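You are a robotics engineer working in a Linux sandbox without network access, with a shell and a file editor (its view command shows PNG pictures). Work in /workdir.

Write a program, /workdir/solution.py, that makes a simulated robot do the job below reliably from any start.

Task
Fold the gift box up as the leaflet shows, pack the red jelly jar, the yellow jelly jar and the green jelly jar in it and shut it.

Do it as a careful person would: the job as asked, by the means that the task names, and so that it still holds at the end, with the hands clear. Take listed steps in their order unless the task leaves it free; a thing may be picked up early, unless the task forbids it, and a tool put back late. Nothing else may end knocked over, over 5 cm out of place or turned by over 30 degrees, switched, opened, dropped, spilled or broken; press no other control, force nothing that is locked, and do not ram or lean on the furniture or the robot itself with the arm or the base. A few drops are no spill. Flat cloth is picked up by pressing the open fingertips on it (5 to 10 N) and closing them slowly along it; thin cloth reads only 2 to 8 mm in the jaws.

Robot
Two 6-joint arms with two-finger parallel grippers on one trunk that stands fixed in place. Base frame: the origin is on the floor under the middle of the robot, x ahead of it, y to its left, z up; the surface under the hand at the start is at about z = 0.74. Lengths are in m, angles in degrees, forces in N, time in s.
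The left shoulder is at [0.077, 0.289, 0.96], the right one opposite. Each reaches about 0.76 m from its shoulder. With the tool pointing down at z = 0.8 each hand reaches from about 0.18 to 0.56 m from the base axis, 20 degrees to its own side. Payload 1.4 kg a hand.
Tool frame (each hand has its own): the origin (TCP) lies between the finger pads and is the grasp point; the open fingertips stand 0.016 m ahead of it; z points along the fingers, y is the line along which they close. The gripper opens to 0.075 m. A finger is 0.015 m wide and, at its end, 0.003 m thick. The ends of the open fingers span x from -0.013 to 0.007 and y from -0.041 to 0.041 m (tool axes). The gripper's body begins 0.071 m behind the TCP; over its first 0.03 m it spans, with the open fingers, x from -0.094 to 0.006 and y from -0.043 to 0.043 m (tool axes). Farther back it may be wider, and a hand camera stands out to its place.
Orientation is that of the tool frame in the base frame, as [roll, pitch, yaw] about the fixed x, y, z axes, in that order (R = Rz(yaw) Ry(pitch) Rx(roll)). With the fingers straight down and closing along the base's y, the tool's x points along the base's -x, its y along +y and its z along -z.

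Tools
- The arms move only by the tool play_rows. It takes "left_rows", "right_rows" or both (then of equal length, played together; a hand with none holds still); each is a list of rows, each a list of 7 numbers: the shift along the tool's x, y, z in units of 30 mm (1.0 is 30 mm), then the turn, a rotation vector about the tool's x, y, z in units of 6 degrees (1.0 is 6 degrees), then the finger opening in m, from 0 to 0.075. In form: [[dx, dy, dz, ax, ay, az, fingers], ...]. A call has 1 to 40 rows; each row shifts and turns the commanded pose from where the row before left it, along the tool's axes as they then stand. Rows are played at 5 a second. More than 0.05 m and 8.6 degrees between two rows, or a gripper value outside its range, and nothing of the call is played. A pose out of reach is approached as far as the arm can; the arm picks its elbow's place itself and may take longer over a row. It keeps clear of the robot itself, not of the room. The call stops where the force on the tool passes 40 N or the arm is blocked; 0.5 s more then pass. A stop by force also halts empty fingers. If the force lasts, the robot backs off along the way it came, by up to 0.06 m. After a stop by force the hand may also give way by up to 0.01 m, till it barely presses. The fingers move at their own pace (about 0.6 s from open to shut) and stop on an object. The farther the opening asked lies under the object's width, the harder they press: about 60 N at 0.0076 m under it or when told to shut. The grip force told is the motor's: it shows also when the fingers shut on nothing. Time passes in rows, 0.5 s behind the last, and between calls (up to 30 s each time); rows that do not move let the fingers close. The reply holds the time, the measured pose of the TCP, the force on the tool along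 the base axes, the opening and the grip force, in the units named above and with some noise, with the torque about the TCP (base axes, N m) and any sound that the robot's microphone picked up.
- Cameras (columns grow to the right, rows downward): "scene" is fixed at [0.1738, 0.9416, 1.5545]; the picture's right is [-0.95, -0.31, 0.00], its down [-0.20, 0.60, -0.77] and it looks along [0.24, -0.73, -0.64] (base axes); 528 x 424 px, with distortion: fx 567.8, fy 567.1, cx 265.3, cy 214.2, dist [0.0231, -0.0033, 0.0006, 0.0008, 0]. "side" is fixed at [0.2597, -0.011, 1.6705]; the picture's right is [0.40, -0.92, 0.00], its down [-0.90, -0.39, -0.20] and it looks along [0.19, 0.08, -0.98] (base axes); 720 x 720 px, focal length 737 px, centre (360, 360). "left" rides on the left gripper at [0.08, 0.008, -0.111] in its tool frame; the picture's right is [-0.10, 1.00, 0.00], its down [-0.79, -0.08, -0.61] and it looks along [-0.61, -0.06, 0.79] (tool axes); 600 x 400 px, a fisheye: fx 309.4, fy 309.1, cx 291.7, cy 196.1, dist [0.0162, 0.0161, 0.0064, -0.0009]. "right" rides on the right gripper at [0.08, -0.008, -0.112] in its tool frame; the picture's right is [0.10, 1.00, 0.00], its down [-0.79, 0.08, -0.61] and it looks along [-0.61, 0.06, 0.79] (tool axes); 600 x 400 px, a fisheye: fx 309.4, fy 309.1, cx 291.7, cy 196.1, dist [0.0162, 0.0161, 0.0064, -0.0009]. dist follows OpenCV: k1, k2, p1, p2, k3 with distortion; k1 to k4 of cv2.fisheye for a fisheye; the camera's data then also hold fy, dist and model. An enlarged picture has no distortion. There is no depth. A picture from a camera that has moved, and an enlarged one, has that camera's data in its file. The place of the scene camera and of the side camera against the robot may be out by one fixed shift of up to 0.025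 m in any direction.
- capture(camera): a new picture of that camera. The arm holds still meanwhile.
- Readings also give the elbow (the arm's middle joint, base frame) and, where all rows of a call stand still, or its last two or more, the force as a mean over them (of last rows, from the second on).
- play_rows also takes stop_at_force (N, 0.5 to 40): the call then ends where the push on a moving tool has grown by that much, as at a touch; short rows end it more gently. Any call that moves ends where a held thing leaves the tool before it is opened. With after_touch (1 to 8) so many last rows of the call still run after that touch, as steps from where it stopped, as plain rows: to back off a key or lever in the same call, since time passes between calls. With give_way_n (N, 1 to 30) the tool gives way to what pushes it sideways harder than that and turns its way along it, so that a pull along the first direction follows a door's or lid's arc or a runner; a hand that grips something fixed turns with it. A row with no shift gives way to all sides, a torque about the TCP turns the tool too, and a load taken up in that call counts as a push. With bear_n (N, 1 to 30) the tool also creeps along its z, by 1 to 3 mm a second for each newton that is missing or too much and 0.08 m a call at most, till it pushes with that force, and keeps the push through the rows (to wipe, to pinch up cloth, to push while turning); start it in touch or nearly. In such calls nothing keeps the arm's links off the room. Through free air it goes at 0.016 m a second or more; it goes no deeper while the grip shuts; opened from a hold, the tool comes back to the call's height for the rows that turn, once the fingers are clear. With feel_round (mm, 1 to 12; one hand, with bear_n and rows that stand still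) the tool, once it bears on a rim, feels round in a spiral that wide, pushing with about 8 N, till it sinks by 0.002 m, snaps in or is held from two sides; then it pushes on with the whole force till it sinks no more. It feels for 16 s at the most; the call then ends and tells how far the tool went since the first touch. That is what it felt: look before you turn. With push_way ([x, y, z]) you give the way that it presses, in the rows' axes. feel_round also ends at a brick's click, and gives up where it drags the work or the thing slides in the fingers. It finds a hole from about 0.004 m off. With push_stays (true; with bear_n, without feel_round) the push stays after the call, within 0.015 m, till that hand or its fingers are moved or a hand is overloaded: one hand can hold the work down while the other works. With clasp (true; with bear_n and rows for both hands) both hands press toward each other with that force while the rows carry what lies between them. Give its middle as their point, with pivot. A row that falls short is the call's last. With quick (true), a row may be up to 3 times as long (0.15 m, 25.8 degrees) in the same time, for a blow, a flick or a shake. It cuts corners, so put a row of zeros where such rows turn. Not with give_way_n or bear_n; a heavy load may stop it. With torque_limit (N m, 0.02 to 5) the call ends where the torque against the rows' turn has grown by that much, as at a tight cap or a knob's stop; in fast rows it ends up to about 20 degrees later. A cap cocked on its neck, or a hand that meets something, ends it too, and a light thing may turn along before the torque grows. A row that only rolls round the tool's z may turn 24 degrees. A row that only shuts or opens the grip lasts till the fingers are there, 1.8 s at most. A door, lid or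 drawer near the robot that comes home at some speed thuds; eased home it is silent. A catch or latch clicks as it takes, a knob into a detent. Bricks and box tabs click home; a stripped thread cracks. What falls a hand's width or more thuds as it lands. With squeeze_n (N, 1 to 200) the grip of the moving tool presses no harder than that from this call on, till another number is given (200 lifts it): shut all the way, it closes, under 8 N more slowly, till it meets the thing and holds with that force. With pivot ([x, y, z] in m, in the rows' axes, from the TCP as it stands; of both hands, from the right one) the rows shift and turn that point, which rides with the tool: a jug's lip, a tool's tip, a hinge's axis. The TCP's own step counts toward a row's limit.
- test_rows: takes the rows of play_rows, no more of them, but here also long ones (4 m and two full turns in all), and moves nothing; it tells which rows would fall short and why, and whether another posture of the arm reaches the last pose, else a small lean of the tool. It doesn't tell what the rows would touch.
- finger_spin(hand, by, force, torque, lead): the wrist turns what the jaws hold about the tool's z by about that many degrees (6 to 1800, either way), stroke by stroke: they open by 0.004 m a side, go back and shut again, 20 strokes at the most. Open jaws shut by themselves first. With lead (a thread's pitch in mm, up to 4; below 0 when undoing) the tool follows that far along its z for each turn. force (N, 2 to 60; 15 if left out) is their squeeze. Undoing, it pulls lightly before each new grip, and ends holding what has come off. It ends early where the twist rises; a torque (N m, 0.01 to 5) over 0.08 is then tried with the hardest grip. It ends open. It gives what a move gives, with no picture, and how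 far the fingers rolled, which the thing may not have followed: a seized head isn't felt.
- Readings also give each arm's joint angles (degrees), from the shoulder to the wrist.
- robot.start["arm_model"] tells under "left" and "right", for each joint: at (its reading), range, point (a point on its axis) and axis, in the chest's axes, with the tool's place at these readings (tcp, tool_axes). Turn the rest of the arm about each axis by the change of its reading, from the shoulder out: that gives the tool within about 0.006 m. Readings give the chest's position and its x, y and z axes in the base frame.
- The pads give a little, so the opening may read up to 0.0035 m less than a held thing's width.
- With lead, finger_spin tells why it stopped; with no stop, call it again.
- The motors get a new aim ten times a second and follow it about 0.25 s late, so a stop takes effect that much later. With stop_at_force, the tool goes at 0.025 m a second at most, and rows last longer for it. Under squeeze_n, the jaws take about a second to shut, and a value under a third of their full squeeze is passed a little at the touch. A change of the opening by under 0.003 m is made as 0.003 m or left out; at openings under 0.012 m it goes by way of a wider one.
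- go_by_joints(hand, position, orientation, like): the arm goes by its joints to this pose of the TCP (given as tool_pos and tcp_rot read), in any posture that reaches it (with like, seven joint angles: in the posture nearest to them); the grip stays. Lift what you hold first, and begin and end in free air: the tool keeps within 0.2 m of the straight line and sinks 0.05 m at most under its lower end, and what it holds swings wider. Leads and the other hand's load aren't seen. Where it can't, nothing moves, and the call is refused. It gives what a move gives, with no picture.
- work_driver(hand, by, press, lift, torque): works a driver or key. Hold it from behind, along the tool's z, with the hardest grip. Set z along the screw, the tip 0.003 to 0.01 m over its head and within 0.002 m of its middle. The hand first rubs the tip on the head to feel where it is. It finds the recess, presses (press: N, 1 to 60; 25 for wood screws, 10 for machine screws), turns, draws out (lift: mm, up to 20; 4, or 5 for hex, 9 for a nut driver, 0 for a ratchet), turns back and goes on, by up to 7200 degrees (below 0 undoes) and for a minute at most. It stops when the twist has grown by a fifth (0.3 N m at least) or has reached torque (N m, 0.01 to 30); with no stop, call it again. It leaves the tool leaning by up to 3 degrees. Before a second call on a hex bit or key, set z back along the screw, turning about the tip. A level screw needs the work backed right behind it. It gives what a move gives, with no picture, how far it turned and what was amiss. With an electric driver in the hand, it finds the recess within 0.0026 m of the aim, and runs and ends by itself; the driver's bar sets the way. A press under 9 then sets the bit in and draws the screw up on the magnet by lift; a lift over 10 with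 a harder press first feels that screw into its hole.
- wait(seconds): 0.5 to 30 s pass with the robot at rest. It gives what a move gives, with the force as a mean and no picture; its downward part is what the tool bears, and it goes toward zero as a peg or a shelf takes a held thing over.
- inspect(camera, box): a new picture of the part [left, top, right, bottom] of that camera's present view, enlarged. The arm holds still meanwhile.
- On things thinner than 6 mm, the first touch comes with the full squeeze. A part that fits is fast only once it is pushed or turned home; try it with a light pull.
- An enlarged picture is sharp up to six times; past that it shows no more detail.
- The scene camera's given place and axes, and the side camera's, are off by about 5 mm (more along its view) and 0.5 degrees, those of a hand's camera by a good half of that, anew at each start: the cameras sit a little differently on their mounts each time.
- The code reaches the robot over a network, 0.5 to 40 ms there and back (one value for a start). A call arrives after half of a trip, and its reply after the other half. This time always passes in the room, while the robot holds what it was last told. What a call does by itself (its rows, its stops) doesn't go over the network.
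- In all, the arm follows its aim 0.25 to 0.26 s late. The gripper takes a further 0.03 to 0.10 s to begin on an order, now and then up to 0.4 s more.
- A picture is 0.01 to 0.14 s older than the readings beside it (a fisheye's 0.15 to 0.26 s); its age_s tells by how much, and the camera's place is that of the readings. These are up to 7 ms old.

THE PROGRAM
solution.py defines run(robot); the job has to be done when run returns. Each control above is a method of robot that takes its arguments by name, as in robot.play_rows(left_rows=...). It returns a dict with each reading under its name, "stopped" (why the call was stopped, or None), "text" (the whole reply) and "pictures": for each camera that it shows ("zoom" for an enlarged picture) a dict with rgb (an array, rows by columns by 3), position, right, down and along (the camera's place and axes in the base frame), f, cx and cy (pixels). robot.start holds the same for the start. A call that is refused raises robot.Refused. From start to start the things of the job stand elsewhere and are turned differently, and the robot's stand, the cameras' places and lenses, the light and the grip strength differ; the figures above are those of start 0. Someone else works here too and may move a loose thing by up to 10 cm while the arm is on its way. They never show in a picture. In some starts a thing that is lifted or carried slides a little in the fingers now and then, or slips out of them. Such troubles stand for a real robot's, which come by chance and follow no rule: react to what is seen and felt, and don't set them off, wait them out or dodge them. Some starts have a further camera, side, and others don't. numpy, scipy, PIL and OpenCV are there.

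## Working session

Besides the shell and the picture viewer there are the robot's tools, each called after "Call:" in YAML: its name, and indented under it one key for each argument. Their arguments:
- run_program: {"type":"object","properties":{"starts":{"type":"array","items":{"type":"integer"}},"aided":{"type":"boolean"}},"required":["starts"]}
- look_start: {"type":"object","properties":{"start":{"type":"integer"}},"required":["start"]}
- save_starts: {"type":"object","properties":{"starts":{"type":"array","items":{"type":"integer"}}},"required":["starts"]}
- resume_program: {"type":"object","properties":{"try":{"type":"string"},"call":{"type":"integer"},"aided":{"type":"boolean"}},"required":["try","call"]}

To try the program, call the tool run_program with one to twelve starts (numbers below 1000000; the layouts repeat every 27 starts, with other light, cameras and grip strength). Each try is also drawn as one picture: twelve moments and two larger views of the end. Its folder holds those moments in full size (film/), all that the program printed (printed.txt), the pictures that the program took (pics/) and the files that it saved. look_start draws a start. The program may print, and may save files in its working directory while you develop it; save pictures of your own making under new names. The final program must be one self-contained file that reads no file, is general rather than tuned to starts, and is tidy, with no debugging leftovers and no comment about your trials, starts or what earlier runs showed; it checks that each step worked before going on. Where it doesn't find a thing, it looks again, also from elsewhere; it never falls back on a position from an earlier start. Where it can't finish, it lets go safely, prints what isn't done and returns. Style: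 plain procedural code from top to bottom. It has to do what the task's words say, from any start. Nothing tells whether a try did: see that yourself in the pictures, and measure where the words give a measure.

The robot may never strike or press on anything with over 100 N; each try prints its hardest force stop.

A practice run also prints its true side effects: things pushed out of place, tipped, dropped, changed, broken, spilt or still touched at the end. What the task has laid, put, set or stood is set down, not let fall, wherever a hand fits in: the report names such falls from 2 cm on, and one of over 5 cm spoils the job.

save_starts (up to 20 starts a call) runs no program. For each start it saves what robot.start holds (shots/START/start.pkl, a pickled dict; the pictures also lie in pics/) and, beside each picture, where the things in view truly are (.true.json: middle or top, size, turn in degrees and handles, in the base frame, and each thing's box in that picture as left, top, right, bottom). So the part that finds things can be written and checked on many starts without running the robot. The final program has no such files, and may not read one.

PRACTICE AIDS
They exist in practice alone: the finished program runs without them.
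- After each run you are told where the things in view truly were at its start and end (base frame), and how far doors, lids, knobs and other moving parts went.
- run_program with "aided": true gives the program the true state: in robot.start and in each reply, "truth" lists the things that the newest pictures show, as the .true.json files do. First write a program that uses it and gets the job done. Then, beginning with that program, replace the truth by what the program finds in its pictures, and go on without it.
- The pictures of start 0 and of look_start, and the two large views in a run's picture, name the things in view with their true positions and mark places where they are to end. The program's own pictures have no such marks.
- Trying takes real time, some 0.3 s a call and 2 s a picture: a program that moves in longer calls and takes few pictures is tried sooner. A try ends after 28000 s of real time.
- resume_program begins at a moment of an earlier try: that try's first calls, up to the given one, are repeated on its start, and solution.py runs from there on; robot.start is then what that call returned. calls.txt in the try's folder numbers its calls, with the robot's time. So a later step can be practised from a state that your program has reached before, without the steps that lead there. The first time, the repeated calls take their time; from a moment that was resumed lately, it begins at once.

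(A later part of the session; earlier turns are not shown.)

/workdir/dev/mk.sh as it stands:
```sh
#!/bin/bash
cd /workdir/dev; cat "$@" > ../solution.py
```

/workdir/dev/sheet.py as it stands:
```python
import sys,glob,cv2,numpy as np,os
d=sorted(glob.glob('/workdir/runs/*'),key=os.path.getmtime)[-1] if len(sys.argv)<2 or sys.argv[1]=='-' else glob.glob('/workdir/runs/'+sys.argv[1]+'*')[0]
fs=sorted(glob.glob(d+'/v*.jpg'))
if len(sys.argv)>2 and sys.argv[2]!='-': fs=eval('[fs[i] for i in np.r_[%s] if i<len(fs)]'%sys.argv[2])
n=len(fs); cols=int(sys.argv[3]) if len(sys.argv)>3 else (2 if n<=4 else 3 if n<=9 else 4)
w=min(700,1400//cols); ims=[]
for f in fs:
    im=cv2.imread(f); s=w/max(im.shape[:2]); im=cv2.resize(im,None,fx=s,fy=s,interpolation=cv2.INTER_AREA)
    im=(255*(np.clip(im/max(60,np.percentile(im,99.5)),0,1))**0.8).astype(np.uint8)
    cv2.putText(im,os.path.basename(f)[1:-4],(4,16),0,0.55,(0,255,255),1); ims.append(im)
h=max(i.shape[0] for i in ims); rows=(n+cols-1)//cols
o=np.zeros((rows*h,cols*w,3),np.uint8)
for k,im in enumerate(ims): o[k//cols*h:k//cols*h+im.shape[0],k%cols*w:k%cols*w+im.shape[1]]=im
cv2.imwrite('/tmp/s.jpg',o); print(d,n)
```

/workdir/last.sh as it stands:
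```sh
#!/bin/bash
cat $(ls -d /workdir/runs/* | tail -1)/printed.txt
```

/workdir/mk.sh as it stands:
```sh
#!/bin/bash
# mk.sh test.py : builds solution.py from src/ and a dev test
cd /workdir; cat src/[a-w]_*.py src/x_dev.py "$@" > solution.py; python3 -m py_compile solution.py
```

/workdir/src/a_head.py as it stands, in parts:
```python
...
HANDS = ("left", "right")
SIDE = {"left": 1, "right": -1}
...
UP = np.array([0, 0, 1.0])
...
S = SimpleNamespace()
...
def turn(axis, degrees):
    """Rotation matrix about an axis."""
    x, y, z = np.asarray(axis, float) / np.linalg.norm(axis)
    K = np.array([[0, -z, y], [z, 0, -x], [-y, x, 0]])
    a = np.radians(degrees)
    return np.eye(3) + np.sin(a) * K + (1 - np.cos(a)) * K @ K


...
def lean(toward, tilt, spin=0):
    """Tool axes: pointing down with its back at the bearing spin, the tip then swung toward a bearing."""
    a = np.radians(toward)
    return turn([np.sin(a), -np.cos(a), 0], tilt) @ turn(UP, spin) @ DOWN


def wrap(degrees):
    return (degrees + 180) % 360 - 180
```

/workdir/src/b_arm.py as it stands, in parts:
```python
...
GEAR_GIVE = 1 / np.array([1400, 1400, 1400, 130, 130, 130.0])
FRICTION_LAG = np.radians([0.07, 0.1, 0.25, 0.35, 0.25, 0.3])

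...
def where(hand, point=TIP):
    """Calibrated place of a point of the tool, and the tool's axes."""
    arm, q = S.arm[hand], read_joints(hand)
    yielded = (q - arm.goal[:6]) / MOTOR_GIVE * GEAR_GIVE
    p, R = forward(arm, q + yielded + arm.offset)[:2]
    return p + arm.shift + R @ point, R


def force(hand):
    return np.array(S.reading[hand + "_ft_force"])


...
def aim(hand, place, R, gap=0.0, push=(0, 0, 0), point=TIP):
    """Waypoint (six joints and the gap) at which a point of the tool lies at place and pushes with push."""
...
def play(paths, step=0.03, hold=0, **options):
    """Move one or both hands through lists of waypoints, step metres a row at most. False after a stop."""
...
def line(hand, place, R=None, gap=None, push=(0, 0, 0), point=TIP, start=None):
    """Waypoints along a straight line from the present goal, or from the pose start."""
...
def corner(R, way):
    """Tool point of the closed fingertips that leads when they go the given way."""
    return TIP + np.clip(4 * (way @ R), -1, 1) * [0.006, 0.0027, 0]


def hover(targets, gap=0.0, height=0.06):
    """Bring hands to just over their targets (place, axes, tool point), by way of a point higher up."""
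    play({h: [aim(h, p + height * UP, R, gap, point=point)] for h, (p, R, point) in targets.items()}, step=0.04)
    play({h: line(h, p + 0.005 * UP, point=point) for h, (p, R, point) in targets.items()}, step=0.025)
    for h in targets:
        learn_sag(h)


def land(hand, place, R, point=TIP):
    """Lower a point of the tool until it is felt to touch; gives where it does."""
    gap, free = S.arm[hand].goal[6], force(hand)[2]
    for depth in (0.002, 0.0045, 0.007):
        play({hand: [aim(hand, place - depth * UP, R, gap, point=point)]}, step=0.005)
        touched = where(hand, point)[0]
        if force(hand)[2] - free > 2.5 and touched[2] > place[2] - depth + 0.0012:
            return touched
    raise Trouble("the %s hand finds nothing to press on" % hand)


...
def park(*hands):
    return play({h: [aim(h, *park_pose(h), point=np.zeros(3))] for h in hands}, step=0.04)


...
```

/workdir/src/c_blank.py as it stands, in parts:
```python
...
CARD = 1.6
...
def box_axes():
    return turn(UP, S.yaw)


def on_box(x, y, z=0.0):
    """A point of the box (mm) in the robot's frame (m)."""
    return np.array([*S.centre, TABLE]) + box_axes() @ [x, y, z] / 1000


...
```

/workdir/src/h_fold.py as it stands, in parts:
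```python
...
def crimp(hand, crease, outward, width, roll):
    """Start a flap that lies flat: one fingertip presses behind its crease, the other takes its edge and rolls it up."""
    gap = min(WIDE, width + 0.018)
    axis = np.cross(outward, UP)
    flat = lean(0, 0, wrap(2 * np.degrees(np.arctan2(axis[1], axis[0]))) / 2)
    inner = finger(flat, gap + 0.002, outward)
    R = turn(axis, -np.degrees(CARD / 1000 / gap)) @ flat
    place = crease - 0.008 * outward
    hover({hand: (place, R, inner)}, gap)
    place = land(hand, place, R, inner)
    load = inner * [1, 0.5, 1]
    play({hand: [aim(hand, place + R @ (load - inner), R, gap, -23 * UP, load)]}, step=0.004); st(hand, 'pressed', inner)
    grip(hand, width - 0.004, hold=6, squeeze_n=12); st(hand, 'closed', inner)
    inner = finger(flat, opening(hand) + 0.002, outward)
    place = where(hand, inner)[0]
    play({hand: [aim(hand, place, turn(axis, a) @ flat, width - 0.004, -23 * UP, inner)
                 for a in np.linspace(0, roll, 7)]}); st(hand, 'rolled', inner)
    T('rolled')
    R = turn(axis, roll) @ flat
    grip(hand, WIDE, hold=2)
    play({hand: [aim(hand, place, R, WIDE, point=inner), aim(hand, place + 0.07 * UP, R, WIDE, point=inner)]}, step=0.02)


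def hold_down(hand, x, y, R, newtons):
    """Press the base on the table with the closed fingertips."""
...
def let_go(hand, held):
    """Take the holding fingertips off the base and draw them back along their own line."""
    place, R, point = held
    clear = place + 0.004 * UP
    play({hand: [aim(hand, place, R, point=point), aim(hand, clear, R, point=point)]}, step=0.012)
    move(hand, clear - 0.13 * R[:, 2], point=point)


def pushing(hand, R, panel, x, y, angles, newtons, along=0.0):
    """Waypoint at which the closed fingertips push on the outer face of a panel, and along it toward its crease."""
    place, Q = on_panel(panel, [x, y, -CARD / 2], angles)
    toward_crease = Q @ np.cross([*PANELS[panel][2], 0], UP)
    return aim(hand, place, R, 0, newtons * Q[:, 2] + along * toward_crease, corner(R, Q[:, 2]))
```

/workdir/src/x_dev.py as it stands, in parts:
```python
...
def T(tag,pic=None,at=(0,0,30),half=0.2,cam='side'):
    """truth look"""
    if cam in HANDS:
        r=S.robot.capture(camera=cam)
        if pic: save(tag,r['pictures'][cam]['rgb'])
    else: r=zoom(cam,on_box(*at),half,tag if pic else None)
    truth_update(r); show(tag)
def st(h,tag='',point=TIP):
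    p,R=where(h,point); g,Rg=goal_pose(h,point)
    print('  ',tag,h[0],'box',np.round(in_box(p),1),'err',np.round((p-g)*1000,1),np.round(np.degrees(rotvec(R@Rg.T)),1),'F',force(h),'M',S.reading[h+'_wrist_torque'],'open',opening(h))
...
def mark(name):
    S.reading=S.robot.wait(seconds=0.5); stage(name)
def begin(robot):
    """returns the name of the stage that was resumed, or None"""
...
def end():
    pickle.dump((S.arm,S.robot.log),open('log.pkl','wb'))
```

```bash
cd /workdir; ls pics | head -50; ls runs/*/ | grep -i -E "leaf" | head; find runs -iname "*leaf*" | head; cat dev/geo.py
```

```text
# ---------------------------------------------------------------- the blank (mm; x along the walls, y toward the lid)
EAR = [(88.5, 53), (131.4, 53), (135.4, 56.6), (135.4, 91), (110.5, 105.5), (88.5, 107)]
WING = [(82.6, 110.8), (91, 111.8), (99.3, 115.2), (107.6, 120.8), (115.7, 128.4), (124, 139.7),
        (132.4, 152), (132.4, 185.3), (82.6, 203)]
TUCK = [(79.3, 208.7), (79.3, 239), (77.3, 248.5), (73, 254), (66.7, 258.3), (58, 260.2)]
# name: (parent, a point of the crease, its axis, outline)
PANELS = {
    "base": (None, None, None, [(-90.8, -51), (90.8, -51), (90.8, 51), (-90.8, 51)]),
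    "front": ("base", (0, -51), (-1, 0), [(-88.8, -108.3), (88.8, -108.3), (88.8, -51), (-88.8, -51)]),
    "back": ("base", (0, 51), (1, 0), [(-88.8, 51), (88.8, 51), (88.8, 109.1), (-88.8, 109.1)]),
    "lid": ("back", (0, 109.1), (1, 0), [(-83, 109.1), (83, 109.1), (83, 208.7), (-83, 208.7)]),
    "tuck": ("lid", (0, 208.7), (1, 0), TUCK + [(-x, y) for x, y in TUCK[::-1]]),
}
for s, n in ((1, "R"), (-1, "L")):
    for name, parent, x0, outline in (
            ("fear", "front", 88.5, [(x, -y) for x, y in EAR]), ("bear", "back", 88.5, EAR),
            ("wing", "lid", 82.6, WING),
            ("outer", "base", 90.8, [(90.8, -51.8), (148.8, -51.8), (148.8, 51.8), (90.8, 51.8)]),
            ("top", "outer" + n, 148.8, [(148.8, -48.6), (153.7, -48.4), (153.7, 48.4), (148.8, 48.6)]),
            ("inner", "top" + n, 153.7, [(153.7, -48.4), (210.3, -45.5), (210.3, 45.5), (153.7, 48.4)])):
        PANELS[name + n] = (parent, (s * x0, 0), (0, -s), [(s * x, y) for x, y in outline])
MID = 0.8


def frames(angles):
    """For each panel (R, t): where a point (x, y, height over the mid-plane) of the flat blank goes."""
    out = {}
    for name, (parent, point, axis, _) in PANELS.items():
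        if parent is None:
            out[name] = np.eye(3), np.array([0, 0, MID])
            continue
        R, t = out[parent]
        Q = rodrigues(np.array([*axis, 0.0]), np.radians(angles.get(name, 0)))
        p = np.array([*point, 0.0])
        out[name] = R @ Q, t + R @ (p - Q @ p)
    return out


def fill(outline, step=5.0):
    o = np.array(outline, float)
    rim = [a + (b - a) * t for a, b in zip(o, np.roll(o, -1, 0))
           for t in np.arange(0, 1, 1 / np.ceil(np.linalg.norm(b - a) / (0.6 * step)))]
    inside = [(x, y) for x in np.arange(o[:, 0].min(), o[:, 0].max(), step)
              for y in np.arange(o[:, 1].min(), o[:, 1].max(), step)
              if cv2.pointPolygonTest(o.astype("f"), (float(x), float(y)), True) > step / 2]
    P = np.array(rim + inside)
    return np.c_[P, np.zeros(len(P))]


FILL = {name: fill(p[3]) for name, p in PANELS.items()}


def hand_parts(hand, g):
    """Convex parts of a gripper as corner lists (mm, tool frame)."""
    def ring(z, x0, x1, y0, y1):
        return [(x, y, z) for x in (x0, x1) for y in (y0, y1)]
    parts = {}
    for s in (1, -1):
        def finger(z, x0, y0, y1):
            return ring(z, x0, 6.5, s * (g * 500 + y0), s * (g * 500 + y1))
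        parts["tip%+d" % s] = finger(16, -6, 0, 2.7) + finger(-12, -33, 0.5, 7)
        parts["mid%+d" % s] = finger(-12, -33, 0.5, 7) + finger(-42, -62, 2, 20)
        parts["root%+d" % s] = finger(-42, -62, 2, 20) + finger(-54, -95, 3, 27) + finger(-68, -95, 3, 28)
    w = max(46, g * 500 + 30)
    parts["plate"] = ring(-66, -97, 7, -w, w) + ring(-90, -97, 7, -46, 46)
    parts["motor"] = [(-45 + 30 * np.cos(a), 30 * np.sin(a), z) for a in np.arange(8) * np.pi / 4 for z in (-90, -205)]
    parts["block"] = ring(-90, -95, -70, -17, 17) + ring(-111, -95, -70, -17, 17)
    y = 8 if hand == "left" else -8
    parts["stick"] = ring(-107, -16, 80, y - 6, y + 6) + ring(-122, -16, 80, y - 6, y + 6)
    parts["camera"] = ring(-106, 72, 105, y - 13, y + 13) + ring(-140, 72, 105, y - 13, y + 13)
    return {k: np.array(v, float) for k, v in parts.items()}
```

```bash
cd /workdir; ls -la pics; ls runs; ls runs/001*/ runs/002*/ runs/001*/pics | head -60
```

```text
total 8
drwxr-xr-x  2 agent agent 4096 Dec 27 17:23 .
drwxr-xr-x 10 agent agent 4096 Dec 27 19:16 ..
003_start3
005_start7
006_start7
007_start19
008_start7
009_start19
010_start19
011_start20
012_start20
013_start19
014_start19
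015_start1
016_start1
017_start1
018_start19
019_start19
020_start19
021_start19
022_start19
023_start19
024_start19
024_start5
024_start7
025_start19
026_start19
027_start19
028_start19
029_start19
030_start19ls: cannot access 'runs/001*/': No such file or directory
ls: cannot access 'runs/002*/': No such file or directory
ls: cannot access 'runs/001*/pics': No such file or directory
```

```bash
cd /workdir; python3 -c "
import cv2
im=cv2.imread('shots/0/pics/000_side.png')[0:270,300:720]
im=cv2.resize(im,None,fx=3,fy=3,interpolation=cv2.INTER_CUBIC); cv2.imwrite('/tmp/s.jpg',im)"; ls runs/003_start3 runs/005_start7 runs/006_start7
```

```text
runs/003_start3:
calls.txt
film
film.png
pics
printed.txt
solution.py

runs/005_start7:
film
film.png
pics
printed.txt
solution.py

runs/006_start7:
calls.txt
film
film.png
pics
printed.txt
solution.py
```

View /tmp/s.jpg

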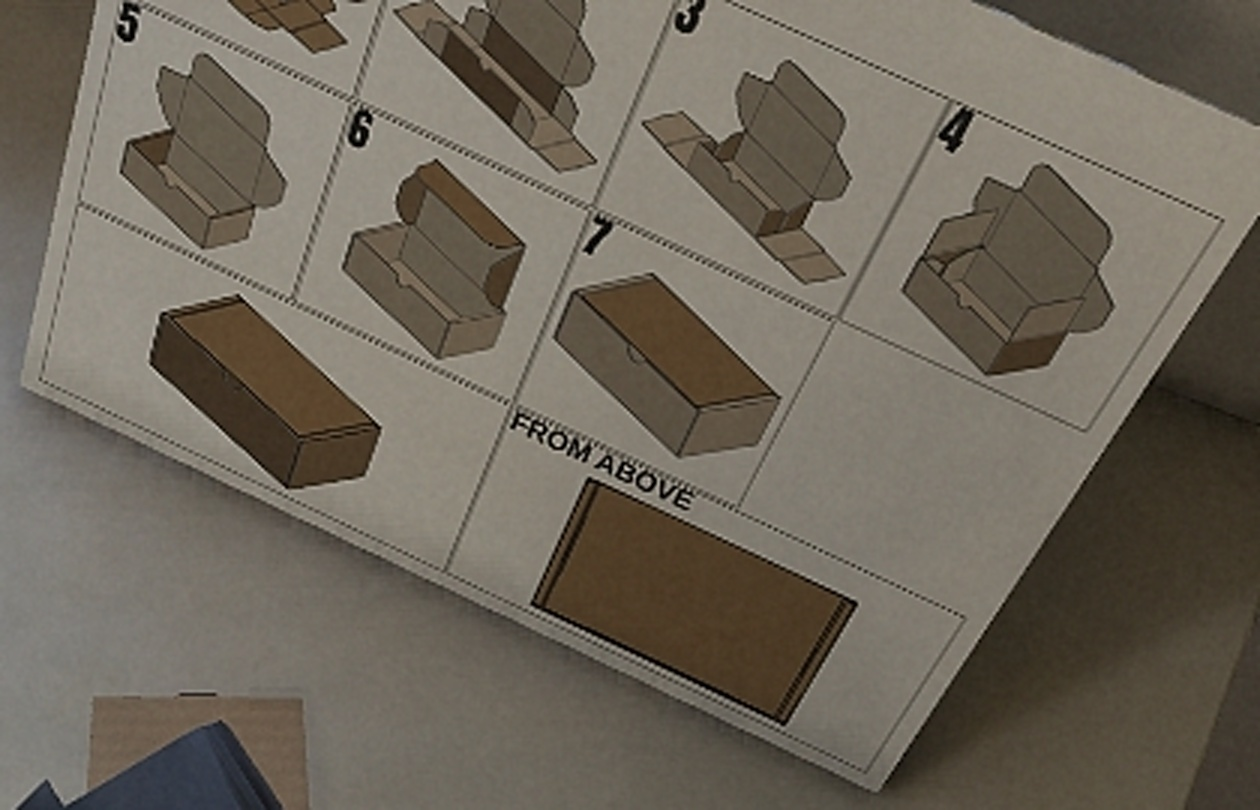

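```bash
cd /workdir; sed -i 's/FRICTION_LAG = np.radians(\[0.07, 0.1, 0.25, 0.35, 0.25, 0.3\])/FRICTION_LAG = np.radians([0.17, 0.19, 0.34, 0.55, 0.4, 0.5])/' src/b_arm.py
cat > src/g_slide.py <<'E'

# ---------------------------------------------------------------- sliding the flat blank over the table
HUB = (0, 45)
TURNING_PLACE = np.array([0.42, 0.04])


def drag(tracks):
    """Press closed fingertips on the card, each right under its wrist, and lead them along their tracks."""
    axes = {h: lean(-25 * SIDE[h], 12, -25 * SIDE[h]) for h in tracks}
    points = {h: corner(axes[h], -UP) for h in tracks}
    hover({h: (t[0], axes[h], points[h]) for h, t in tracks.items()})
    press, ways, ends, pulls = -4 * UP, {}, {}, {}
    for h, t in tracks.items():
        t = t + land(h, t[0], axes[h], points[h]) - t[0]
        heading = np.gradient(t, axis=0)
        heading /= np.linalg.norm(heading, axis=1)[:, None] + 0.0003
        ways[h] = [aim(h, p, axes[h], 0, press + 3 * d, points[h]) for p, d in zip(t, heading)]
        ends[h], pulls[h] = t[-1], press + 3 * heading[-1]
    play(ways, step=0.012)
    extra = {h: np.zeros(3) for h in tracks}
    for _ in range(3):
        lag = {h: (ends[h] - where(h, points[h])[0]) * [1, 1, 0] for h in tracks}
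        print('   lag', {h: np.round(v * 1000, 1) for h, v in lag.items()}, {h: force(h) for h in tracks})
        if max(np.linalg.norm(v) for v in lag.values()) < 0.002:
            break
        extra = {h: np.clip(extra[h] + lag[h], -0.02, 0.02) for h in tracks}
        play({h: [aim(h, ends[h] + extra[h], axes[h], 0, pulls[h], points[h])] for h in tracks}, step=0.008)
    ends = {h: where(h, points[h])[0] for h in tracks}
    play({h: [aim(h, p, axes[h], 0, press, points[h]), aim(h, p + 0.006 * UP, axes[h], point=points[h])]
          for h, p in ends.items()}, step=0.012)
    play({h: line(h, p + 0.06 * UP) for h, p in ends.items()})


def slide_once(hub, yaw):
    """One stroke that takes the blank toward a pose: one hand from afar, both hands near by."""
    here = on_box(*HUB, CARD)
    shift = np.r_[hub - here[:2], 0]
    if np.linalg.norm(shift) > 0.05:
        start = on_box(0, 0, CARD)
        drag({"left" if start[1] + shift[1] / 2 > 0 else "right": np.linspace(start, start + shift, 8)})
        return
    swing = np.clip(wrap(yaw - S.yaw) * 1.15, -64, 64)
    steps = np.linspace(0, 1, 4 + int(abs(swing) / 8))
    drag({h: np.array([here + shift * t + turn(UP, swing * (t - 0.5)) @ [0, 0.095 * SIDE[h], 0] for t in steps])
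          for h in HANDS})
E
cat > dev/t4.py <<'E'
def run(robot):
    at=begin(robot)
    if at=='cal':
        S.angle={}
        for i in range(6):
            slide_once(np.array([0.42,0.085]),0); T('slid')
            if abs(S.yaw)<4 and np.linalg.norm(on_box(*HUB)[:2]-[0.42,0.085])<0.01: break
        park('right'); mark('O1'); at='O1'
    if at=='O1':
        y=box_axes()[:,1]
        crimp('left',on_box(-20,208.7,CARD),y,0.0515,32); T('tuck',1,(0,200,10),0.12,'scene')
        crimp('left',on_box(-40,-51,CARD),-y,0.0573,32); T('front',1,(0,-60,10),0.12,'side')
        park('left'); T('both',1,cam='scene',at=(0,50,0),half=0.25)
        mark('crimped')
    end()
E
./mk.sh dev/t4.py
```

```text
(no output)
```

Call:
resume_program:
  try: "025_start19"
  call: 62
  aided: true

```text
start 19: the program crashed; ended at 116 s after 37 calls; force stops 0; side effects: gift is still touched; picture: runs/031_start19/film.png
truly, at the start (base frame, m): gift box middle [0.478, 0.036, 0.741], turned -84.0 degrees; red jelly jar middle [0.467, -0.251, 0.761], turned 82.0 degrees; gift box inside top [0.482, 0.036, 0.742], turned -84.0 degrees; yellow jelly jar middle [0.615, -0.329, 0.761], turned 88.0 degrees; green jelly jar middle [0.62, -0.232, 0.761], turned -156.0 degrees; gift box front wall middle [0.399, 0.027, 0.741], turned to 0.0 degrees (shut 90.0, open 0.0); gift box left front ear middle [0.389, 0.138, 0.741], turned to -0.0 degrees (shut 90.0, open 0.0); gift box right inner wall middle [0.497, -0.145, 0.741], turned to -0.0 degrees (shut 90.0, open 0.0); gift box right front ear middle [0.411, -0.083, 0.741], turned to -0.0 degrees (shut 90.0, open 0.0); gift box right wall top middle [0.493, -0.115, 0.741], turned to -0.0 degrees (shut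 90.0, open 0.0); gift box right outer wall middle [0.49, -0.084, 0.741], turned to -0.0 degrees (shut 90.0, open 0.0); gift box left outer wall middle [0.466, 0.155, 0.741], turned to -0.0 degrees (shut 90.0, open 0.0); gift box left wall top middle [0.462, 0.186, 0.741], turned to -0.0 degrees (shut 90.0, open 0.0); gift box left inner wall middle [0.459, 0.216, 0.741], turned to -0.0 degrees (shut 90.0, open 0.0); gift box right back ear middle [0.567, -0.066, 0.741], turned to 0.0 degrees (shut 90.0, open 0.0); gift box back wall middle [0.558, 0.044, 0.741], turned to -0.0 degrees (shut 90.0, open 0.0)
truly, at the end (base frame, m): gift box middle [0.315, 0.05, 0.734], turned -41.0 degrees; red jelly jar middle [0.467, -0.251, 0.761], turned 82.0 degrees; gift box inside top [0.318, 0.053, 0.735], turned -41.0 degrees; yellow jelly jar middle [0.615, -0.329, 0.761], turned 88.0 degrees; green jelly jar middle [0.62, -0.232, 0.761], turned -156.0 degrees; gift box right back ear middle [0.447, 0.037, 0.763], turned to 0.2 degrees (shut 90.0, open 0.0); gift box back wall middle [0.366, 0.11, 0.745], turned to -0.0 degrees (shut 90.0, open 0.0); gift box right wall top middle [0.427, -0.049, 0.759], turned to 0.0 degrees (shut 90.0, open 0.0); gift box front wall middle [0.265, -0.011, 0.723], turned to 0.2 degrees (shut 90.0, open 0.0); gift box right inner wall middle [0.45, -0.069, 0.764], turned to 0.0 degrees (shut 90.0, open 0.0); gift box right outer wall middle [0.404, -0.028, 0.754], turned to 0.0 degrees (shut 90.0, open 0.0); gift box right lid wing middle [0.494, 0.103, 0.774], turned to 0.2 degrees (shut 90.0, open 0.0); gift box left outer wall middle [0.226, 0.128, 0.714], turned to -0.7 degrees (shut 90.0, open 0.0); gift box right front ear middle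 [0.347, -0.082, 0.741], turned to 0.1 degrees (shut 90.0, open 0.0); gift box left back ear middle [0.283, 0.181, 0.727], turned to 0.2 degrees (shut 90.0, open 0.0); gift box left front ear middle [0.184, 0.062, 0.705], turned to 0.1 degrees (shut 90.0, open 0.0)
truly, parts that move: gift box front wall turns from 90 (shut) to 0 (open) degrees: 0 at the start, 0 to 0.2 on the way, 0.2 at the end; gift box left front ear turns from 90 (shut) to 0 (open) degrees: -0 at the start, -0 to 0.1 on the way, 0.1 at the end; gift box right inner wall turns from 90 (shut) to 0 (open) degrees: -0 at the start, -0 to -0 on the way, 0 at the end; gift box right front ear turns from 90 (shut) to 0 (open) degrees: -0 at the start, -0 to 0.1 on the way, 0.1 at the end; gift box right wall top turns from 90 (shut) to 0 (open) degrees: -0 at the start, -0 to -0 on the way, 0 at the end; gift box right outer wall turns from 90 (shut) to 0 (open) degrees: -0 at the start, -0 to 0.1 on the way, 0 at the end; gift box left outer wall turns from 90 (shut) to 0 (open) degrees: -0 at the start, -0.7 to -0 on the way, -0.7 at the end; gift box left wall top turns from 90 (shut) to 0 (open) degrees: -0 at the start, -0 to -0 on the way, 0 at the end
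resumed 025_start19_cal 70_271_390_992_269_-395_995 70_272_390_992_269_-395_995
   lag {'left': array([-4.1,  0.6, -0. ])} {'left': array([ 3.4, -2.1,  6.7])}
   lag {'left': array([ 1.1, -0.8, -0. ])} {'left': array([ 3.5, -0.8,  6.6])}
>> slid  | c [405.6  66.5] yaw -86.4 
   lag {'left': array([-3.5,  4.2,  0. ]), 'right': array([-3.8, -4.6, -0. ])} {'left': array([ 3.5,  0.5, 10.1]), 'right': array([-3.2, -3.4,  2.9])}
   lag {'left': array([-0.5,  3.2, -0. ]), 'right': array([-5.7, -3.8, -0. ])} {'left': array([ 2.2, -0.5,  4.4]), 'right': array([0.1, 1.2, 3.9])}
   lag {'left': array([ 0.8,  1.7, -0. ]), 'right': array([-5.5, -4.6, -0. ])} {'left': array([ 3.2, -2.3,  5.5]), 'right': array([3.7, 1.8, 2.5])}
>> slid  | c [374.  45.] yaw -43.3 
   lag {'left': array([-0.3,  3.8, -0. ]), 'right': array([-12.7,  -3.1,  -0. ])} {'left': array([ 3.2, -0.9,  3.8]), 'right': array([-1.4, -0.7,  0.4])}
   lag {'left': array([ 1.4,  2.4, -0. ]), 'right': array([-1.7, -2.4,  0. ])} {'left': array([ 1. , -1. ,  6.5]), 'right': array([1.9, 1.6, 0.3])}
   lag {'left': array([ 2.6,  0.2, -0. ]), 'right': array([-0.6, -0.5,  0. ])} {'left': array([ 0.4, -2.5,  3.3]), 'right': array([ 1.3,  1.1, -0.6])}
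>> slid  | c [314.9  49.8] yaw -40.7 
   ! 95 ['left hand out of reach, approached as far as the arm can: row 3 (row 3: the arm would meet the other arm; short by 0.016 m and 0.0 degrees)']
Traceback (most recent call last):
  File "solution.py", line 660, in run
    slide_once(np.array([0.42,0.085]),0); T('slid')
    ~~~~~~~~~~^^^^^^^^^^^^^^^^^^^^^^^^^^
  File "solution.py", line 524, in slide_once
    drag({"left" if start[1] + shift[1] / 2 > 0 else "right": np.linspace(start, start + shift, 8)})
    ~~~~^^^^^^^^^^^^^^^^^^^^^^^^^^^^^^^^^^^^^^^^^^^^^^^^^^^^^^^^^^^^^^^^^^^^^^^^^^^^^^^^^^^^^^^^^^^^
  File "solution.py", line 498, in drag
    t = t + land(h, t[0], axes[h], points[h]) - t[0]
            ~~~~^^^^^^^^^^^^^^^^^^^^^^^^^^^^^
  File "solution.py", line 240, in land
    raise Trouble("the %s hand finds nothing to press on" % hand)
<run_path>.Trouble: the left hand finds nothing to press on
```

```bash
cd /workdir; ./last.sh
```

```text
resumed 025_start19_cal 70_271_390_992_269_-395_995 70_272_390_992_269_-395_995
   lag {'left': array([-4.1,  0.6, -0. ])} {'left': array([ 3.4, -2.1,  6.7])}
   lag {'left': array([ 1.1, -0.8, -0. ])} {'left': array([ 3.5, -0.8,  6.6])}
>> slid  | c [405.6  66.5] yaw -86.4 
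   lag {'left': array([-3.5,  4.2,  0. ]), 'right': array([-3.8, -4.6, -0. ])} {'left': array([ 3.5,  0.5, 10.1]), 'right': array([-3.2, -3.4,  2.9])}
   lag {'left': array([-0.5,  3.2, -0. ]), 'right': array([-5.7, -3.8, -0. ])} {'left': array([ 2.2, -0.5,  4.4]), 'right': array([0.1, 1.2, 3.9])}
   lag {'left': array([ 0.8,  1.7, -0. ]), 'right': array([-5.5, -4.6, -0. ])} {'left': array([ 3.2, -2.3,  5.5]), 'right': array([3.7, 1.8, 2.5])}
>> slid  | c [374.  45.] yaw -43.3 
   lag {'left': array([-0.3,  3.8, -0. ]), 'right': array([-12.7,  -3.1,  -0. ])} {'left': array([ 3.2, -0.9,  3.8]), 'right': array([-1.4, -0.7,  0.4])}
   lag {'left': array([ 1.4,  2.4, -0. ]), 'right': array([-1.7, -2.4,  0. ])} {'left': array([ 1. , -1. ,  6.5]), 'right': array([1.9, 1.6, 0.3])}
   lag {'left': array([ 2.6,  0.2, -0. ]), 'right': array([-0.6, -0.5,  0. ])} {'left': array([ 0.4, -2.5,  3.3]), 'right': array([ 1.3,  1.1, -0.6])}
>> slid  | c [314.9  49.8] yaw -40.7 
   ! 95 ['left hand out of reach, approached as far as the arm can: row 3 (row 3: the arm would meet the other arm; short by 0.016 m and 0.0 degrees)']
Traceback (most recent call last):
  File "solution.py", line 660, in run
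    slide_once(np.array([0.42,0.085]),0); T('slid')
    ~~~~~~~~~~^^^^^^^^^^^^^^^^^^^^^^^^^^
  File "solution.py", line 524, in slide_once
    drag({"left" if start[1] + shift[1] / 2 > 0 else "right": np.linspace(start, start + shift, 8)})
    ~~~~^^^^^^^^^^^^^^^^^^^^^^^^^^^^^^^^^^^^^^^^^^^^^^^^^^^^^^^^^^^^^^^^^^^^^^^^^^^^^^^^^^^^^^^^^^^^
  File "solution.py", line 498, in drag
    t = t + land(h, t[0], axes[h], points[h]) - t[0]
            ~~~~^^^^^^^^^^^^^^^^^^^^^^^^^^^^^
  File "solution.py", line 240, in land
    raise Trouble("the %s hand finds nothing to press on" % hand)
<run_path>.Trouble: the left hand finds nothing to press on
```

```bash
cd /workdir; sed -i 's/press, ways, ends, pulls = -4 \* UP/press, ways, ends, pulls = -10 * UP/; s/press + 3 \* d/press + 5.5 * d/; s/press + 3 \* heading/press + 5.5 * heading/' src/g_slide.py
sed -i 's/\[0.42,0.085\]/[0.43,0.08]/g' dev/t4.py; ./mk.sh dev/t4.py
```

```text
(no output)
```

Call:
resume_program:
  try: "025_start19"
  call: 62
  aided: true

```text
start 19: the program ran to its end; ended at 173 s after 74 calls; force stops 0; side effects: none; picture: runs/032_start19/film.png
truly, at the start (base frame, m): gift box middle [0.478, 0.036, 0.741], turned -84.0 degrees; red jelly jar middle [0.467, -0.251, 0.761], turned 82.0 degrees; gift box inside top [0.482, 0.036, 0.742], turned -84.0 degrees; yellow jelly jar middle [0.615, -0.329, 0.761], turned 88.0 degrees; green jelly jar middle [0.62, -0.232, 0.761], turned -156.0 degrees; gift box front wall middle [0.399, 0.027, 0.741], turned to 0.0 degrees (shut 90.0, open 0.0); gift box left front ear middle [0.389, 0.138, 0.741], turned to -0.0 degrees (shut 90.0, open 0.0); gift box right inner wall middle [0.497, -0.145, 0.741], turned to -0.0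 degrees (shut 90.0, open 0.0); gift box right front ear middle [0.411, -0.083, 0.741], turned to -0.0 degrees (shut 90.0, open 0.0); gift box right wall top middle [0.493, -0.115, 0.741], turned to -0.0 degrees (shut 90.0, open 0.0); gift box right outer wall middle [0.49, -0.084, 0.741], turned to -0.0 degrees (shut 90.0, open 0.0); gift box left outer wall middle [0.466, 0.155, 0.741], turned to -0.0 degrees (shut 90.0, open 0.0); gift box left wall top middle [0.462, 0.186, 0.741], turned to -0.0 degrees (shut 90.0, open 0.0); gift box left inner wall middle [0.459, 0.216, 0.741], turned to -0.0 degrees (shut 90.0, open 0.0); gift box right back ear middle [0.567, -0.066, 0.741], turned to 0.0 degrees (shut 90.0, open 0.0); gift box back wall middle [0.558, 0.044, 0.741], turned to -0.0 degrees (shut 90.0, open 0.0)
truly, at the end (base frame, m): gift box middle [0.429, 0.037, 0.741], turned 1.0 degrees; red jelly jar middle [0.467, -0.251, 0.761], turned 82.0 degrees; gift box inside top [0.429, 0.041, 0.742], turned 1.0 degrees; yellow jelly jar middle [0.615, -0.329, 0.761], turned 88.0 degrees; green jelly jar middle [0.62, -0.232, 0.761], turned -156.0 degrees; gift box tuck flap middle [0.425, 0.271, 0.747], turned to 13.9 degrees (shut 90.0, open 0.0); gift box left lid wing middle [0.322, 0.195, 0.741], turned to 1.1 degrees (shut 90.0, open 0.0); gift box lid middle [0.426, 0.196, 0.741], turned to -0.0 degrees (shut 90.0, open 0.0); gift box left back ear middle [0.317, 0.113, 0.741], turned to 1.0 degrees (shut 90.0, open 0.0); gift box back wall middle [0.428, 0.117, 0.741], turned to -0.0 degrees (shut 90.0, open 0.0); gift box right lid wing middle [0.53, 0.198, 0.741], turned to 0.8 degrees (shut 90.0, open 0.0); cross bar middle [0.508, 0.639, 0.748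], turned 0.0 degrees; gift box left front ear middle [0.319, -0.042, 0.748], turned to 0.0 degrees (shut 90.0, open 0.0); gift box left wall top middle [0.277, 0.035, 0.741], turned to -0.0 degrees (shut 90.0, open 0.0); gift box left inner wall middle [0.247, 0.034, 0.74], turned to 0.0 degrees (shut 90.0, open 0.0); gift box left outer wall middle [0.309, 0.035, 0.741], turned to -0.5 degrees (shut 90.0, open 0.0)
truly, parts that move: gift box front wall turns from 90 (shut) to 0 (open) degrees: 0 at the start, -0.1 to 36.3 on the way, 13.9 at the end; gift box left front ear turns from 90 (shut) to 0 (open) degrees: -0 at the start, -0 to -0 on the way, 0 at the end; gift box right inner wall turns from 90 (shut) to 0 (open) degrees: -0 at the start, -0 to -0 on the way, 0 at the end; gift box right front ear turns from 90 (shut) to 0 (open) degrees: -0 at the start, -0 to 0.1 on the way, 0.1 at the end; gift box right wall top turns from 90 (shut) to 0 (open) degrees: -0 at the start, -0 to 0.1 on the way, 0 at the end; gift box right outer wall turns from 90 (shut) to 0 (open) degrees: -0 at the start, -0.6 to 0.5 on the way, 0 at the end; gift box left outer wall turns from 90 (shut) to 0 (open) degrees: -0 at the start, -0.6 to 0.1 on the way, -0.5 at the end; gift box left wall top turns from 90 (shut) to 0 (open) degrees: -0 at the start, -0 to -0 on the way, -0 at the end
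 ])} {'left': array([ 6.4,  2.5, 13.6]), 'right': array([-1.6, -2.1,  7.4])}
   lag {'left': array([-4.1,  4.4, -0. ]), 'right': array([-6.9, -5.1, -0. ])} {'left': array([6. , 1.3, 9.6]), 'right': array([-2.9, -2.4,  8.4])}
   lag {'left': array([ 2.3,  5.4, -0. ]), 'right': array([-7.4, -5.9, -0. ])} {'left': array([ 6.1, -1.7,  7.2]), 'right': array([0.1, 1.6, 7. ])}
>> slid  | c [394.9  38.7] yaw -36.1 
   lag {'left': array([-1.8, -1.7, -0. ]), 'right': array([18.3,  0.8, -0. ])} {'left': array([7.2, 2.7, 8.4]), 'right': array([-9.1, -2.8, 20.9])}
   lag {'left': array([1.1, 1.2, 0. ]), 'right': array([ 7.1, -0.9, -0. ])} {'left': array([4.1, 2.1, 8.7]), 'right': array([-10.4,  -2.1,  21. ])}
   lag {'left': array([ 1.1,  0.9, -0. ]), 'right': array([ 7. , -1.1, -0. ])} {'left': array([3.7, 1.7, 6.5]), 'right': array([-10.6,  -1. ,  21. ])}
>> slid  | c [438.5  61. ] yaw -3.1 
   lag {'left': array([-2.3, -2.2, -0. ]), 'right': array([-7.7, -4.6, -0. ])} {'left': array([2.8, 5.1, 8.3]), 'right': array([-0.7,  5. , 18.3])}
   lag {'left': array([ 0.5,  1.5, -0. ]), 'right': array([-6.9, -1.8, -0. ])} {'left': array([2.7, 3.2, 9.2]), 'right': array([ 2.6,  4.9, 15.1])}
   lag {'left': array([ 1.3,  2.5, -0. ]), 'right': array([-5.5, -0.7, -0. ])} {'left': array([3. , 2.3, 8.6]), 'right': array([ 3.3,  4.2, 14.6])}
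>> slid  | c [430.1  36.9] yaw 0.6 
== STAGE O1 try 032_start19 call 111 clock 131.4
   pressed l box [-22.9 200.9  -0.2] err [-8.5 -8.1 15.4] [-2.3  2.1  0.5] F [ 0.4  0.9 26.9] M [-0.56, -0.02, -0.01] open 0.0695
   closed l box [-23.6 200.   -0.4] err [-9.2 -8.9 15.2] [-2.5  2.   0.4] F [ 1.6  0.5 26.3] M [-0.5, 0.0, -0.01] open 0.0591
   rolled l box [-22.7 205.    0.4] err [-14.8  22.8  24.8] [ 7.5  4.3 -3.6] F [ 2.4 -1.  21.5] M [-0.44, 0.04, 0.07] open 0.0527
>> rolled tuck=37 | c [429.4  39.2] yaw 0.6 
>> tuck tuck=14 | c [427.9  35.2] yaw 0.9 
   pressed l box [-51.8 -43.1   2.2] err [-9.9  1.5 23.1] [-0.1  3.5 -0.6] F [ 1.1  2.6 26.6] M [-0.05, -0.24, -0.02] open 0.0747
   closed l box [-51.9 -42.2   2.4] err [-10.1   2.3  23.2] [ 0.1  3.  -0.4] F [-0.1  0.3 27.7] M [0.37, -0.12, -0.01] open 0.066
   rolled l box [-48.6 -48.1   0.6] err [  9.4 -33.9  26.3] [-9.8  0.7 -0.1] F [ 0.1 -2.6 19.3] M [0.32, -0.03, -0.02] open 0.0577
>> rolled front=36 tuck=14 | c [428.  32.] yaw 0.8 
>> front front=14 tuck=14 | c [429.   36.9] yaw 0.8 
>> both front=14 tuck=14 | c [428.8  36.8] yaw 0.8 
== STAGE crimped try 032_start19 call 136 clock 172.5
```

```bash
cd /workdir; python3 - <<'E'
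s=open('src/h_fold.py').read()
s=s.replace("; st(hand, 'pressed', inner)","").replace("; st(hand, 'closed', inner)","").replace("; st(hand, 'rolled', inner)","").replace("    T('rolled')\n","")
open('src/h_fold.py','w').write(s)
E
cat > dev/t5.py <<'E'
def run(robot):
    at=begin(robot)
    if at=='crimped':
        held=hold_down('right',44,-33,lean(77,43,-6),18); st('right','held',held[2])
        R=lean(-90,52,0); x=5
        pt=corner(R,-UP); P=on_box(x,270,0)
        hover({'left':(P,R,pt)}); P1=land('left',P,R,pt); st('left','landed',pt)
        play({'left':[aim('left',P1+0.002*UP,R,point=pt),aim('left',P1+0.002*UP-0.02*box_axes()[:,1],R,point=pt)]},step=0.008); st('left','in',pt); T('in',1,(0,240,10),0.08,'scene')
        def arc(pairs,F=0,along=0):
            return [pushing('left',R,'back',x,51+r,{'back':a},F*50/r,along) for a,r in pairs]
        play({'left':arc([(6,197),(15,196),(25,194),(35,190)],2.5)},step=0.02); st('left','35'); T('35',1,(0,100,50),0.2,'scene')
        play({'left':arc([(45,180),(55,157),(65,128),(75,92),(85,55)],2.5)},step=0.02); st('left','85'); T('85',1,(0,50,50),0.2,'scene')
        play({'left':arc([(95,52),(105,52),(115,52),(122,52)],2.5)},step=0.01); st('left','122'); T('122',1,(0,0,50),0.2,'scene')
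        play({'left':arc([(122,52)],2.5,2.5)},step=0.01)
        let_go('right',held); st('left','alone'); T('alone',1,(0,0,50),0.2,'scene')
        play({'left':arc([(130,52),(137,52),(143,52)],2.5,2.5)},step=0.01); st('left','143'); T('143',1,(0,0,50),0.2,'scene')
        play({'left':arc([(130,52),(115,52),(100,52),(85,52),(70,52),(60,52)],0)},step=0.015); T('released',1,(0,0,50),0.2,'scene')
    end()
E
./mk.sh dev/t5.py
```

```text
(no output)
```

Call:
resume_program:
  try: "032_start19"
  call: 136
  aided: true

```text
start 19: the program crashed; ended at 187 s after 11 calls; force stops 0; side effects: gift is still touched; picture: runs/033_start19/film.png
truly, at the start (base frame, m): gift box middle [0.478, 0.036, 0.741], turned -84.0 degrees; red jelly jar middle [0.467, -0.251, 0.761], turned 82.0 degrees; gift box inside top [0.482, 0.036, 0.742], turned -84.0 degrees; yellow jelly jar middle [0.615, -0.329, 0.761], turned 88.0 degrees; green jelly jar middle [0.62, -0.232, 0.761], turned -156.0 degrees; gift box front wall middle [0.399, 0.027, 0.741], turned to 0.0 degrees (shut 90.0, open 0.0); gift box left front ear middle [0.389, 0.138, 0.741], turned to -0.0 degrees (shut 90.0, open 0.0); gift box right inner wall middle [0.497, -0.145, 0.741], turned to -0.0 degrees (shut 90.0, open 0.0); gift box right front ear middle [0.411, -0.083, 0.741], turned to -0.0 degrees (shut 90.0, open 0.0); gift box right wall top middle [0.493, -0.115, 0.741], turned to -0.0 degrees (shut 90.0, open 0.0); gift box right outer wall middle [0.49, -0.084, 0.741], turned to -0.0 degrees (shut 90.0, open 0.0); gift box left outer wall middle [0.466, 0.155, 0.741], turned to -0.0 degrees (shut 90.0, open 0.0); gift box left wall top middle [0.462, 0.186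, 0.741], turned to -0.0 degrees (shut 90.0, open 0.0); gift box left inner wall middle [0.459, 0.216, 0.741], turned to -0.0 degrees (shut 90.0, open 0.0); gift box right back ear middle [0.567, -0.066, 0.741], turned to 0.0 degrees (shut 90.0, open 0.0); gift box back wall middle [0.558, 0.044, 0.741], turned to -0.0 degrees (shut 90.0, open 0.0)
truly, at the end (base frame, m): gift box middle [0.429, 0.039, 0.741], turned 1.0 degrees; red jelly jar middle [0.467, -0.251, 0.761], turned 82.0 degrees; gift box inside top [0.429, 0.043, 0.742], turned 1.0 degrees; yellow jelly jar middle [0.615, -0.329, 0.761], turned 88.0 degrees; green jelly jar middle [0.62, -0.232, 0.761], turned -156.0 degrees; gift box tuck flap middle [0.425, 0.273, 0.747], turned to 13.9 degrees (shut 90.0, open 0.0); gift box front wall middle [0.431, -0.04, 0.748], turned to 13.9 degrees (shut 90.0, open 0.0); gift box right front ear middle [0.541, -0.036, 0.748], turned to 0.1 degrees (shut 90.0, open 0.0); gift box right outer wall middle [0.549, 0.041, 0.741], turned to 0.0 degrees (shut 90.0, open 0.0); gift box right wall top middle [0.58, 0.042, 0.741], turned to 0.0 degrees (shut 90.0, open 0.0); gift box lid middle [0.426, 0.198, 0.741], turned to -0.0 degrees (shut 90.0, open 0.0); gift box back wall middle [0.428, 0.119, 0.741], turned to 0.0 degrees (shut 90.0, open 0.0); gift box right back ear middle [0.538, 0.12, 0.741], turned to 0.6 degrees (shut 90.0, open 0.0); gift box right inner wall middle [0.611, 0.043, 0.741], turned to -0.0 degrees (shut 90.0, open 0.0); gift box right lid wing middle [0.53, 0.201, 0.741], turned to 0.8 degrees (shut 90.0, open 0.0); gift box left front ear middle [0.32, -0.04, 0.747], turned to 0.0 degrees (shut 90.0, open 0.0)
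truly, parts that move: gift box front wall turns from 90 (shut) to 0 (open) degrees: 0 at the start, -0.1 to 36.3 on the way, 13.9 at the end; gift box left front ear turns from 90 (shut) to 0 (open) degrees: -0 at the start, -0 to -0 on the way, 0 at the end; gift box right inner wall turns from 90 (shut) to 0 (open) degrees: -0 at the start, -0 to -0 on the way, -0 at the end; gift box right front ear turns from 90 (shut) to 0 (open) degrees: -0 at the start, -0 to 0.1 on the way, 0.1 at the end; gift box right wall top turns from 90 (shut) to 0 (open) degrees: -0 at the start, -0 to 0.1 on the way, 0 at the end; gift box right outer wall turns from 90 (shut) to 0 (open) degrees: -0 at the start, -0.6 to 0.5 on the way, 0 at the end; gift box left outer wall turns from 90 (shut) to 0 (open) degrees: -0 at the start, -0.6 to 0.1 on the way, -0.5 at the end; gift box left wall top turns from 90 (shut) to 0 (open) degrees: -0 at the start, -0 to -0 on the way, -0 at the end
resumed 032_start19_crimped 172_267_395_996_269_-397_990 172_267_395_996_269_-397_990
   held r box [ 44.6 -28.2   0.5] err [15.6 31.1 39.4] [11.  -2.6  1.9] F [ 1.1 -2.3 19.8] M [0.22, 0.05, 0.0] open 0.0
Traceback (most recent call last):
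  File "solution.py", line 660, in run
    hover({'left':(P,R,pt)}); P1=land('left',P,R,pt); st('left','landed',pt)
                                 ~~~~^^^^^^^^^^^^^^^
  File "solution.py", line 240, in land
    raise Trouble("the %s hand finds nothing to press on" % hand)
<run_path>.Trouble: the left hand finds nothing to press on
```

```bash
cd /workdir; ./last.sh; python3 dev/sheet.py
```

```text
resumed 032_start19_crimped 172_267_395_996_269_-397_990 172_267_395_996_269_-397_990
   held r box [ 44.6 -28.2   0.5] err [15.6 31.1 39.4] [11.  -2.6  1.9] F [ 1.1 -2.3 19.8] M [0.22, 0.05, 0.0] open 0.0
Traceback (most recent call last):
  File "solution.py", line 660, in run
    hover({'left':(P,R,pt)}); P1=land('left',P,R,pt); st('left','landed',pt)
                                 ~~~~^^^^^^^^^^^^^^^
  File "solution.py", line 240, in land
    raise Trouble("the %s hand finds nothing to press on" % hand)
<run_path>.Trouble: the left hand finds nothing to press onTraceback (most recent call last):
  File "/workdir/dev/sheet.py", line 11, in <module>
    h=max(i.shape[0] for i in ims); rows=(n+cols-1)//cols
ValueError: max() iterable argument is empty
```

View /tmp/s.jpg

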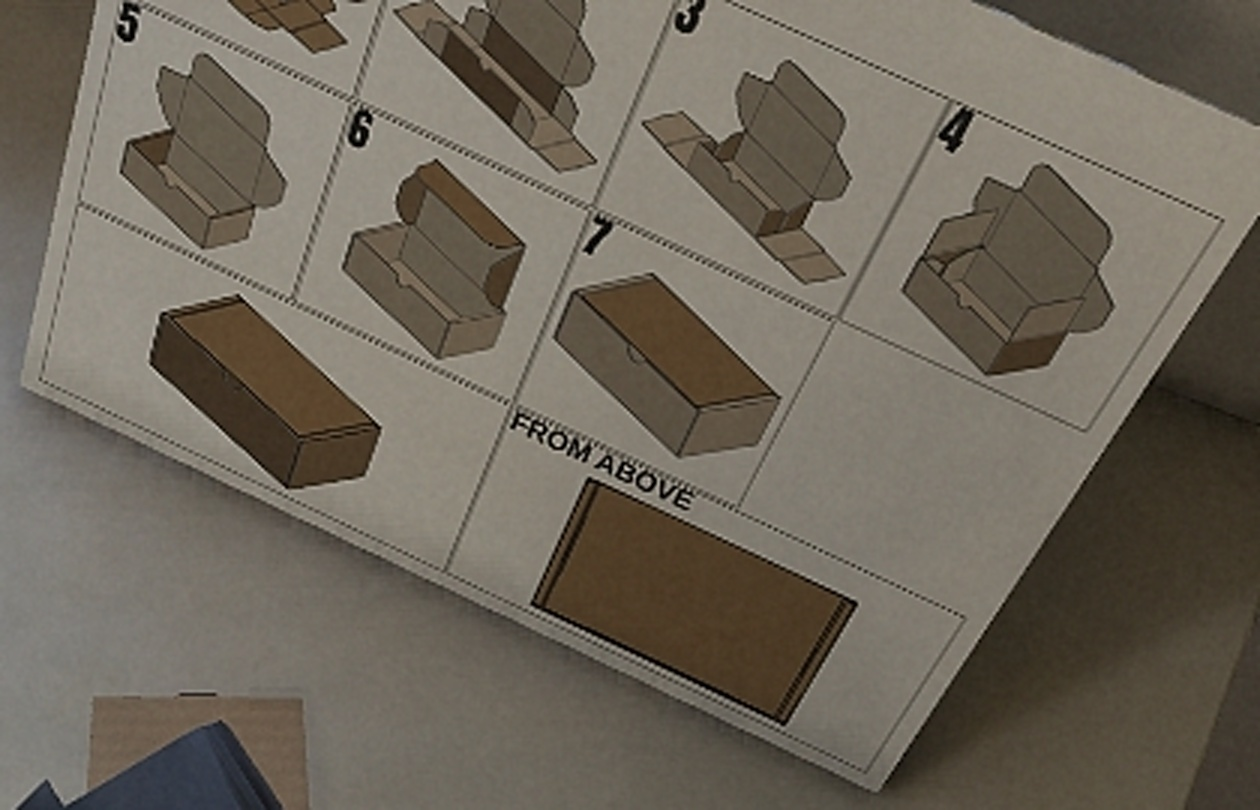

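```bash
cd /workdir; python3 - <<'E'
s=open('src/b_arm.py').read()
s=s.replace("""    for depth in (0.002, 0.0045, 0.007):""","""    for depth in (0.002, 0.0045, 0.007, 0.01):""")
s=s.replace("""        if force(hand)[2] - free > 2.5 and touched[2] > place[2] - depth + 0.0012:
""","""        short = touched[2] - place[2] + depth
        if short > (0.0012 if force(hand)[2] - free > 2.5 else 0.0035):
""")
open('src/b_arm.py','w').write(s)
E
./mk.sh dev/t5.py
cat > v.sh <<'E'
#!/bin/bash
cd /workdir; rm -f /tmp/s.jpg; python3 dev/sheet.py "$@" 2>&1 | tail -1
E
chmod +x v.sh
```

```text
(no output)
```

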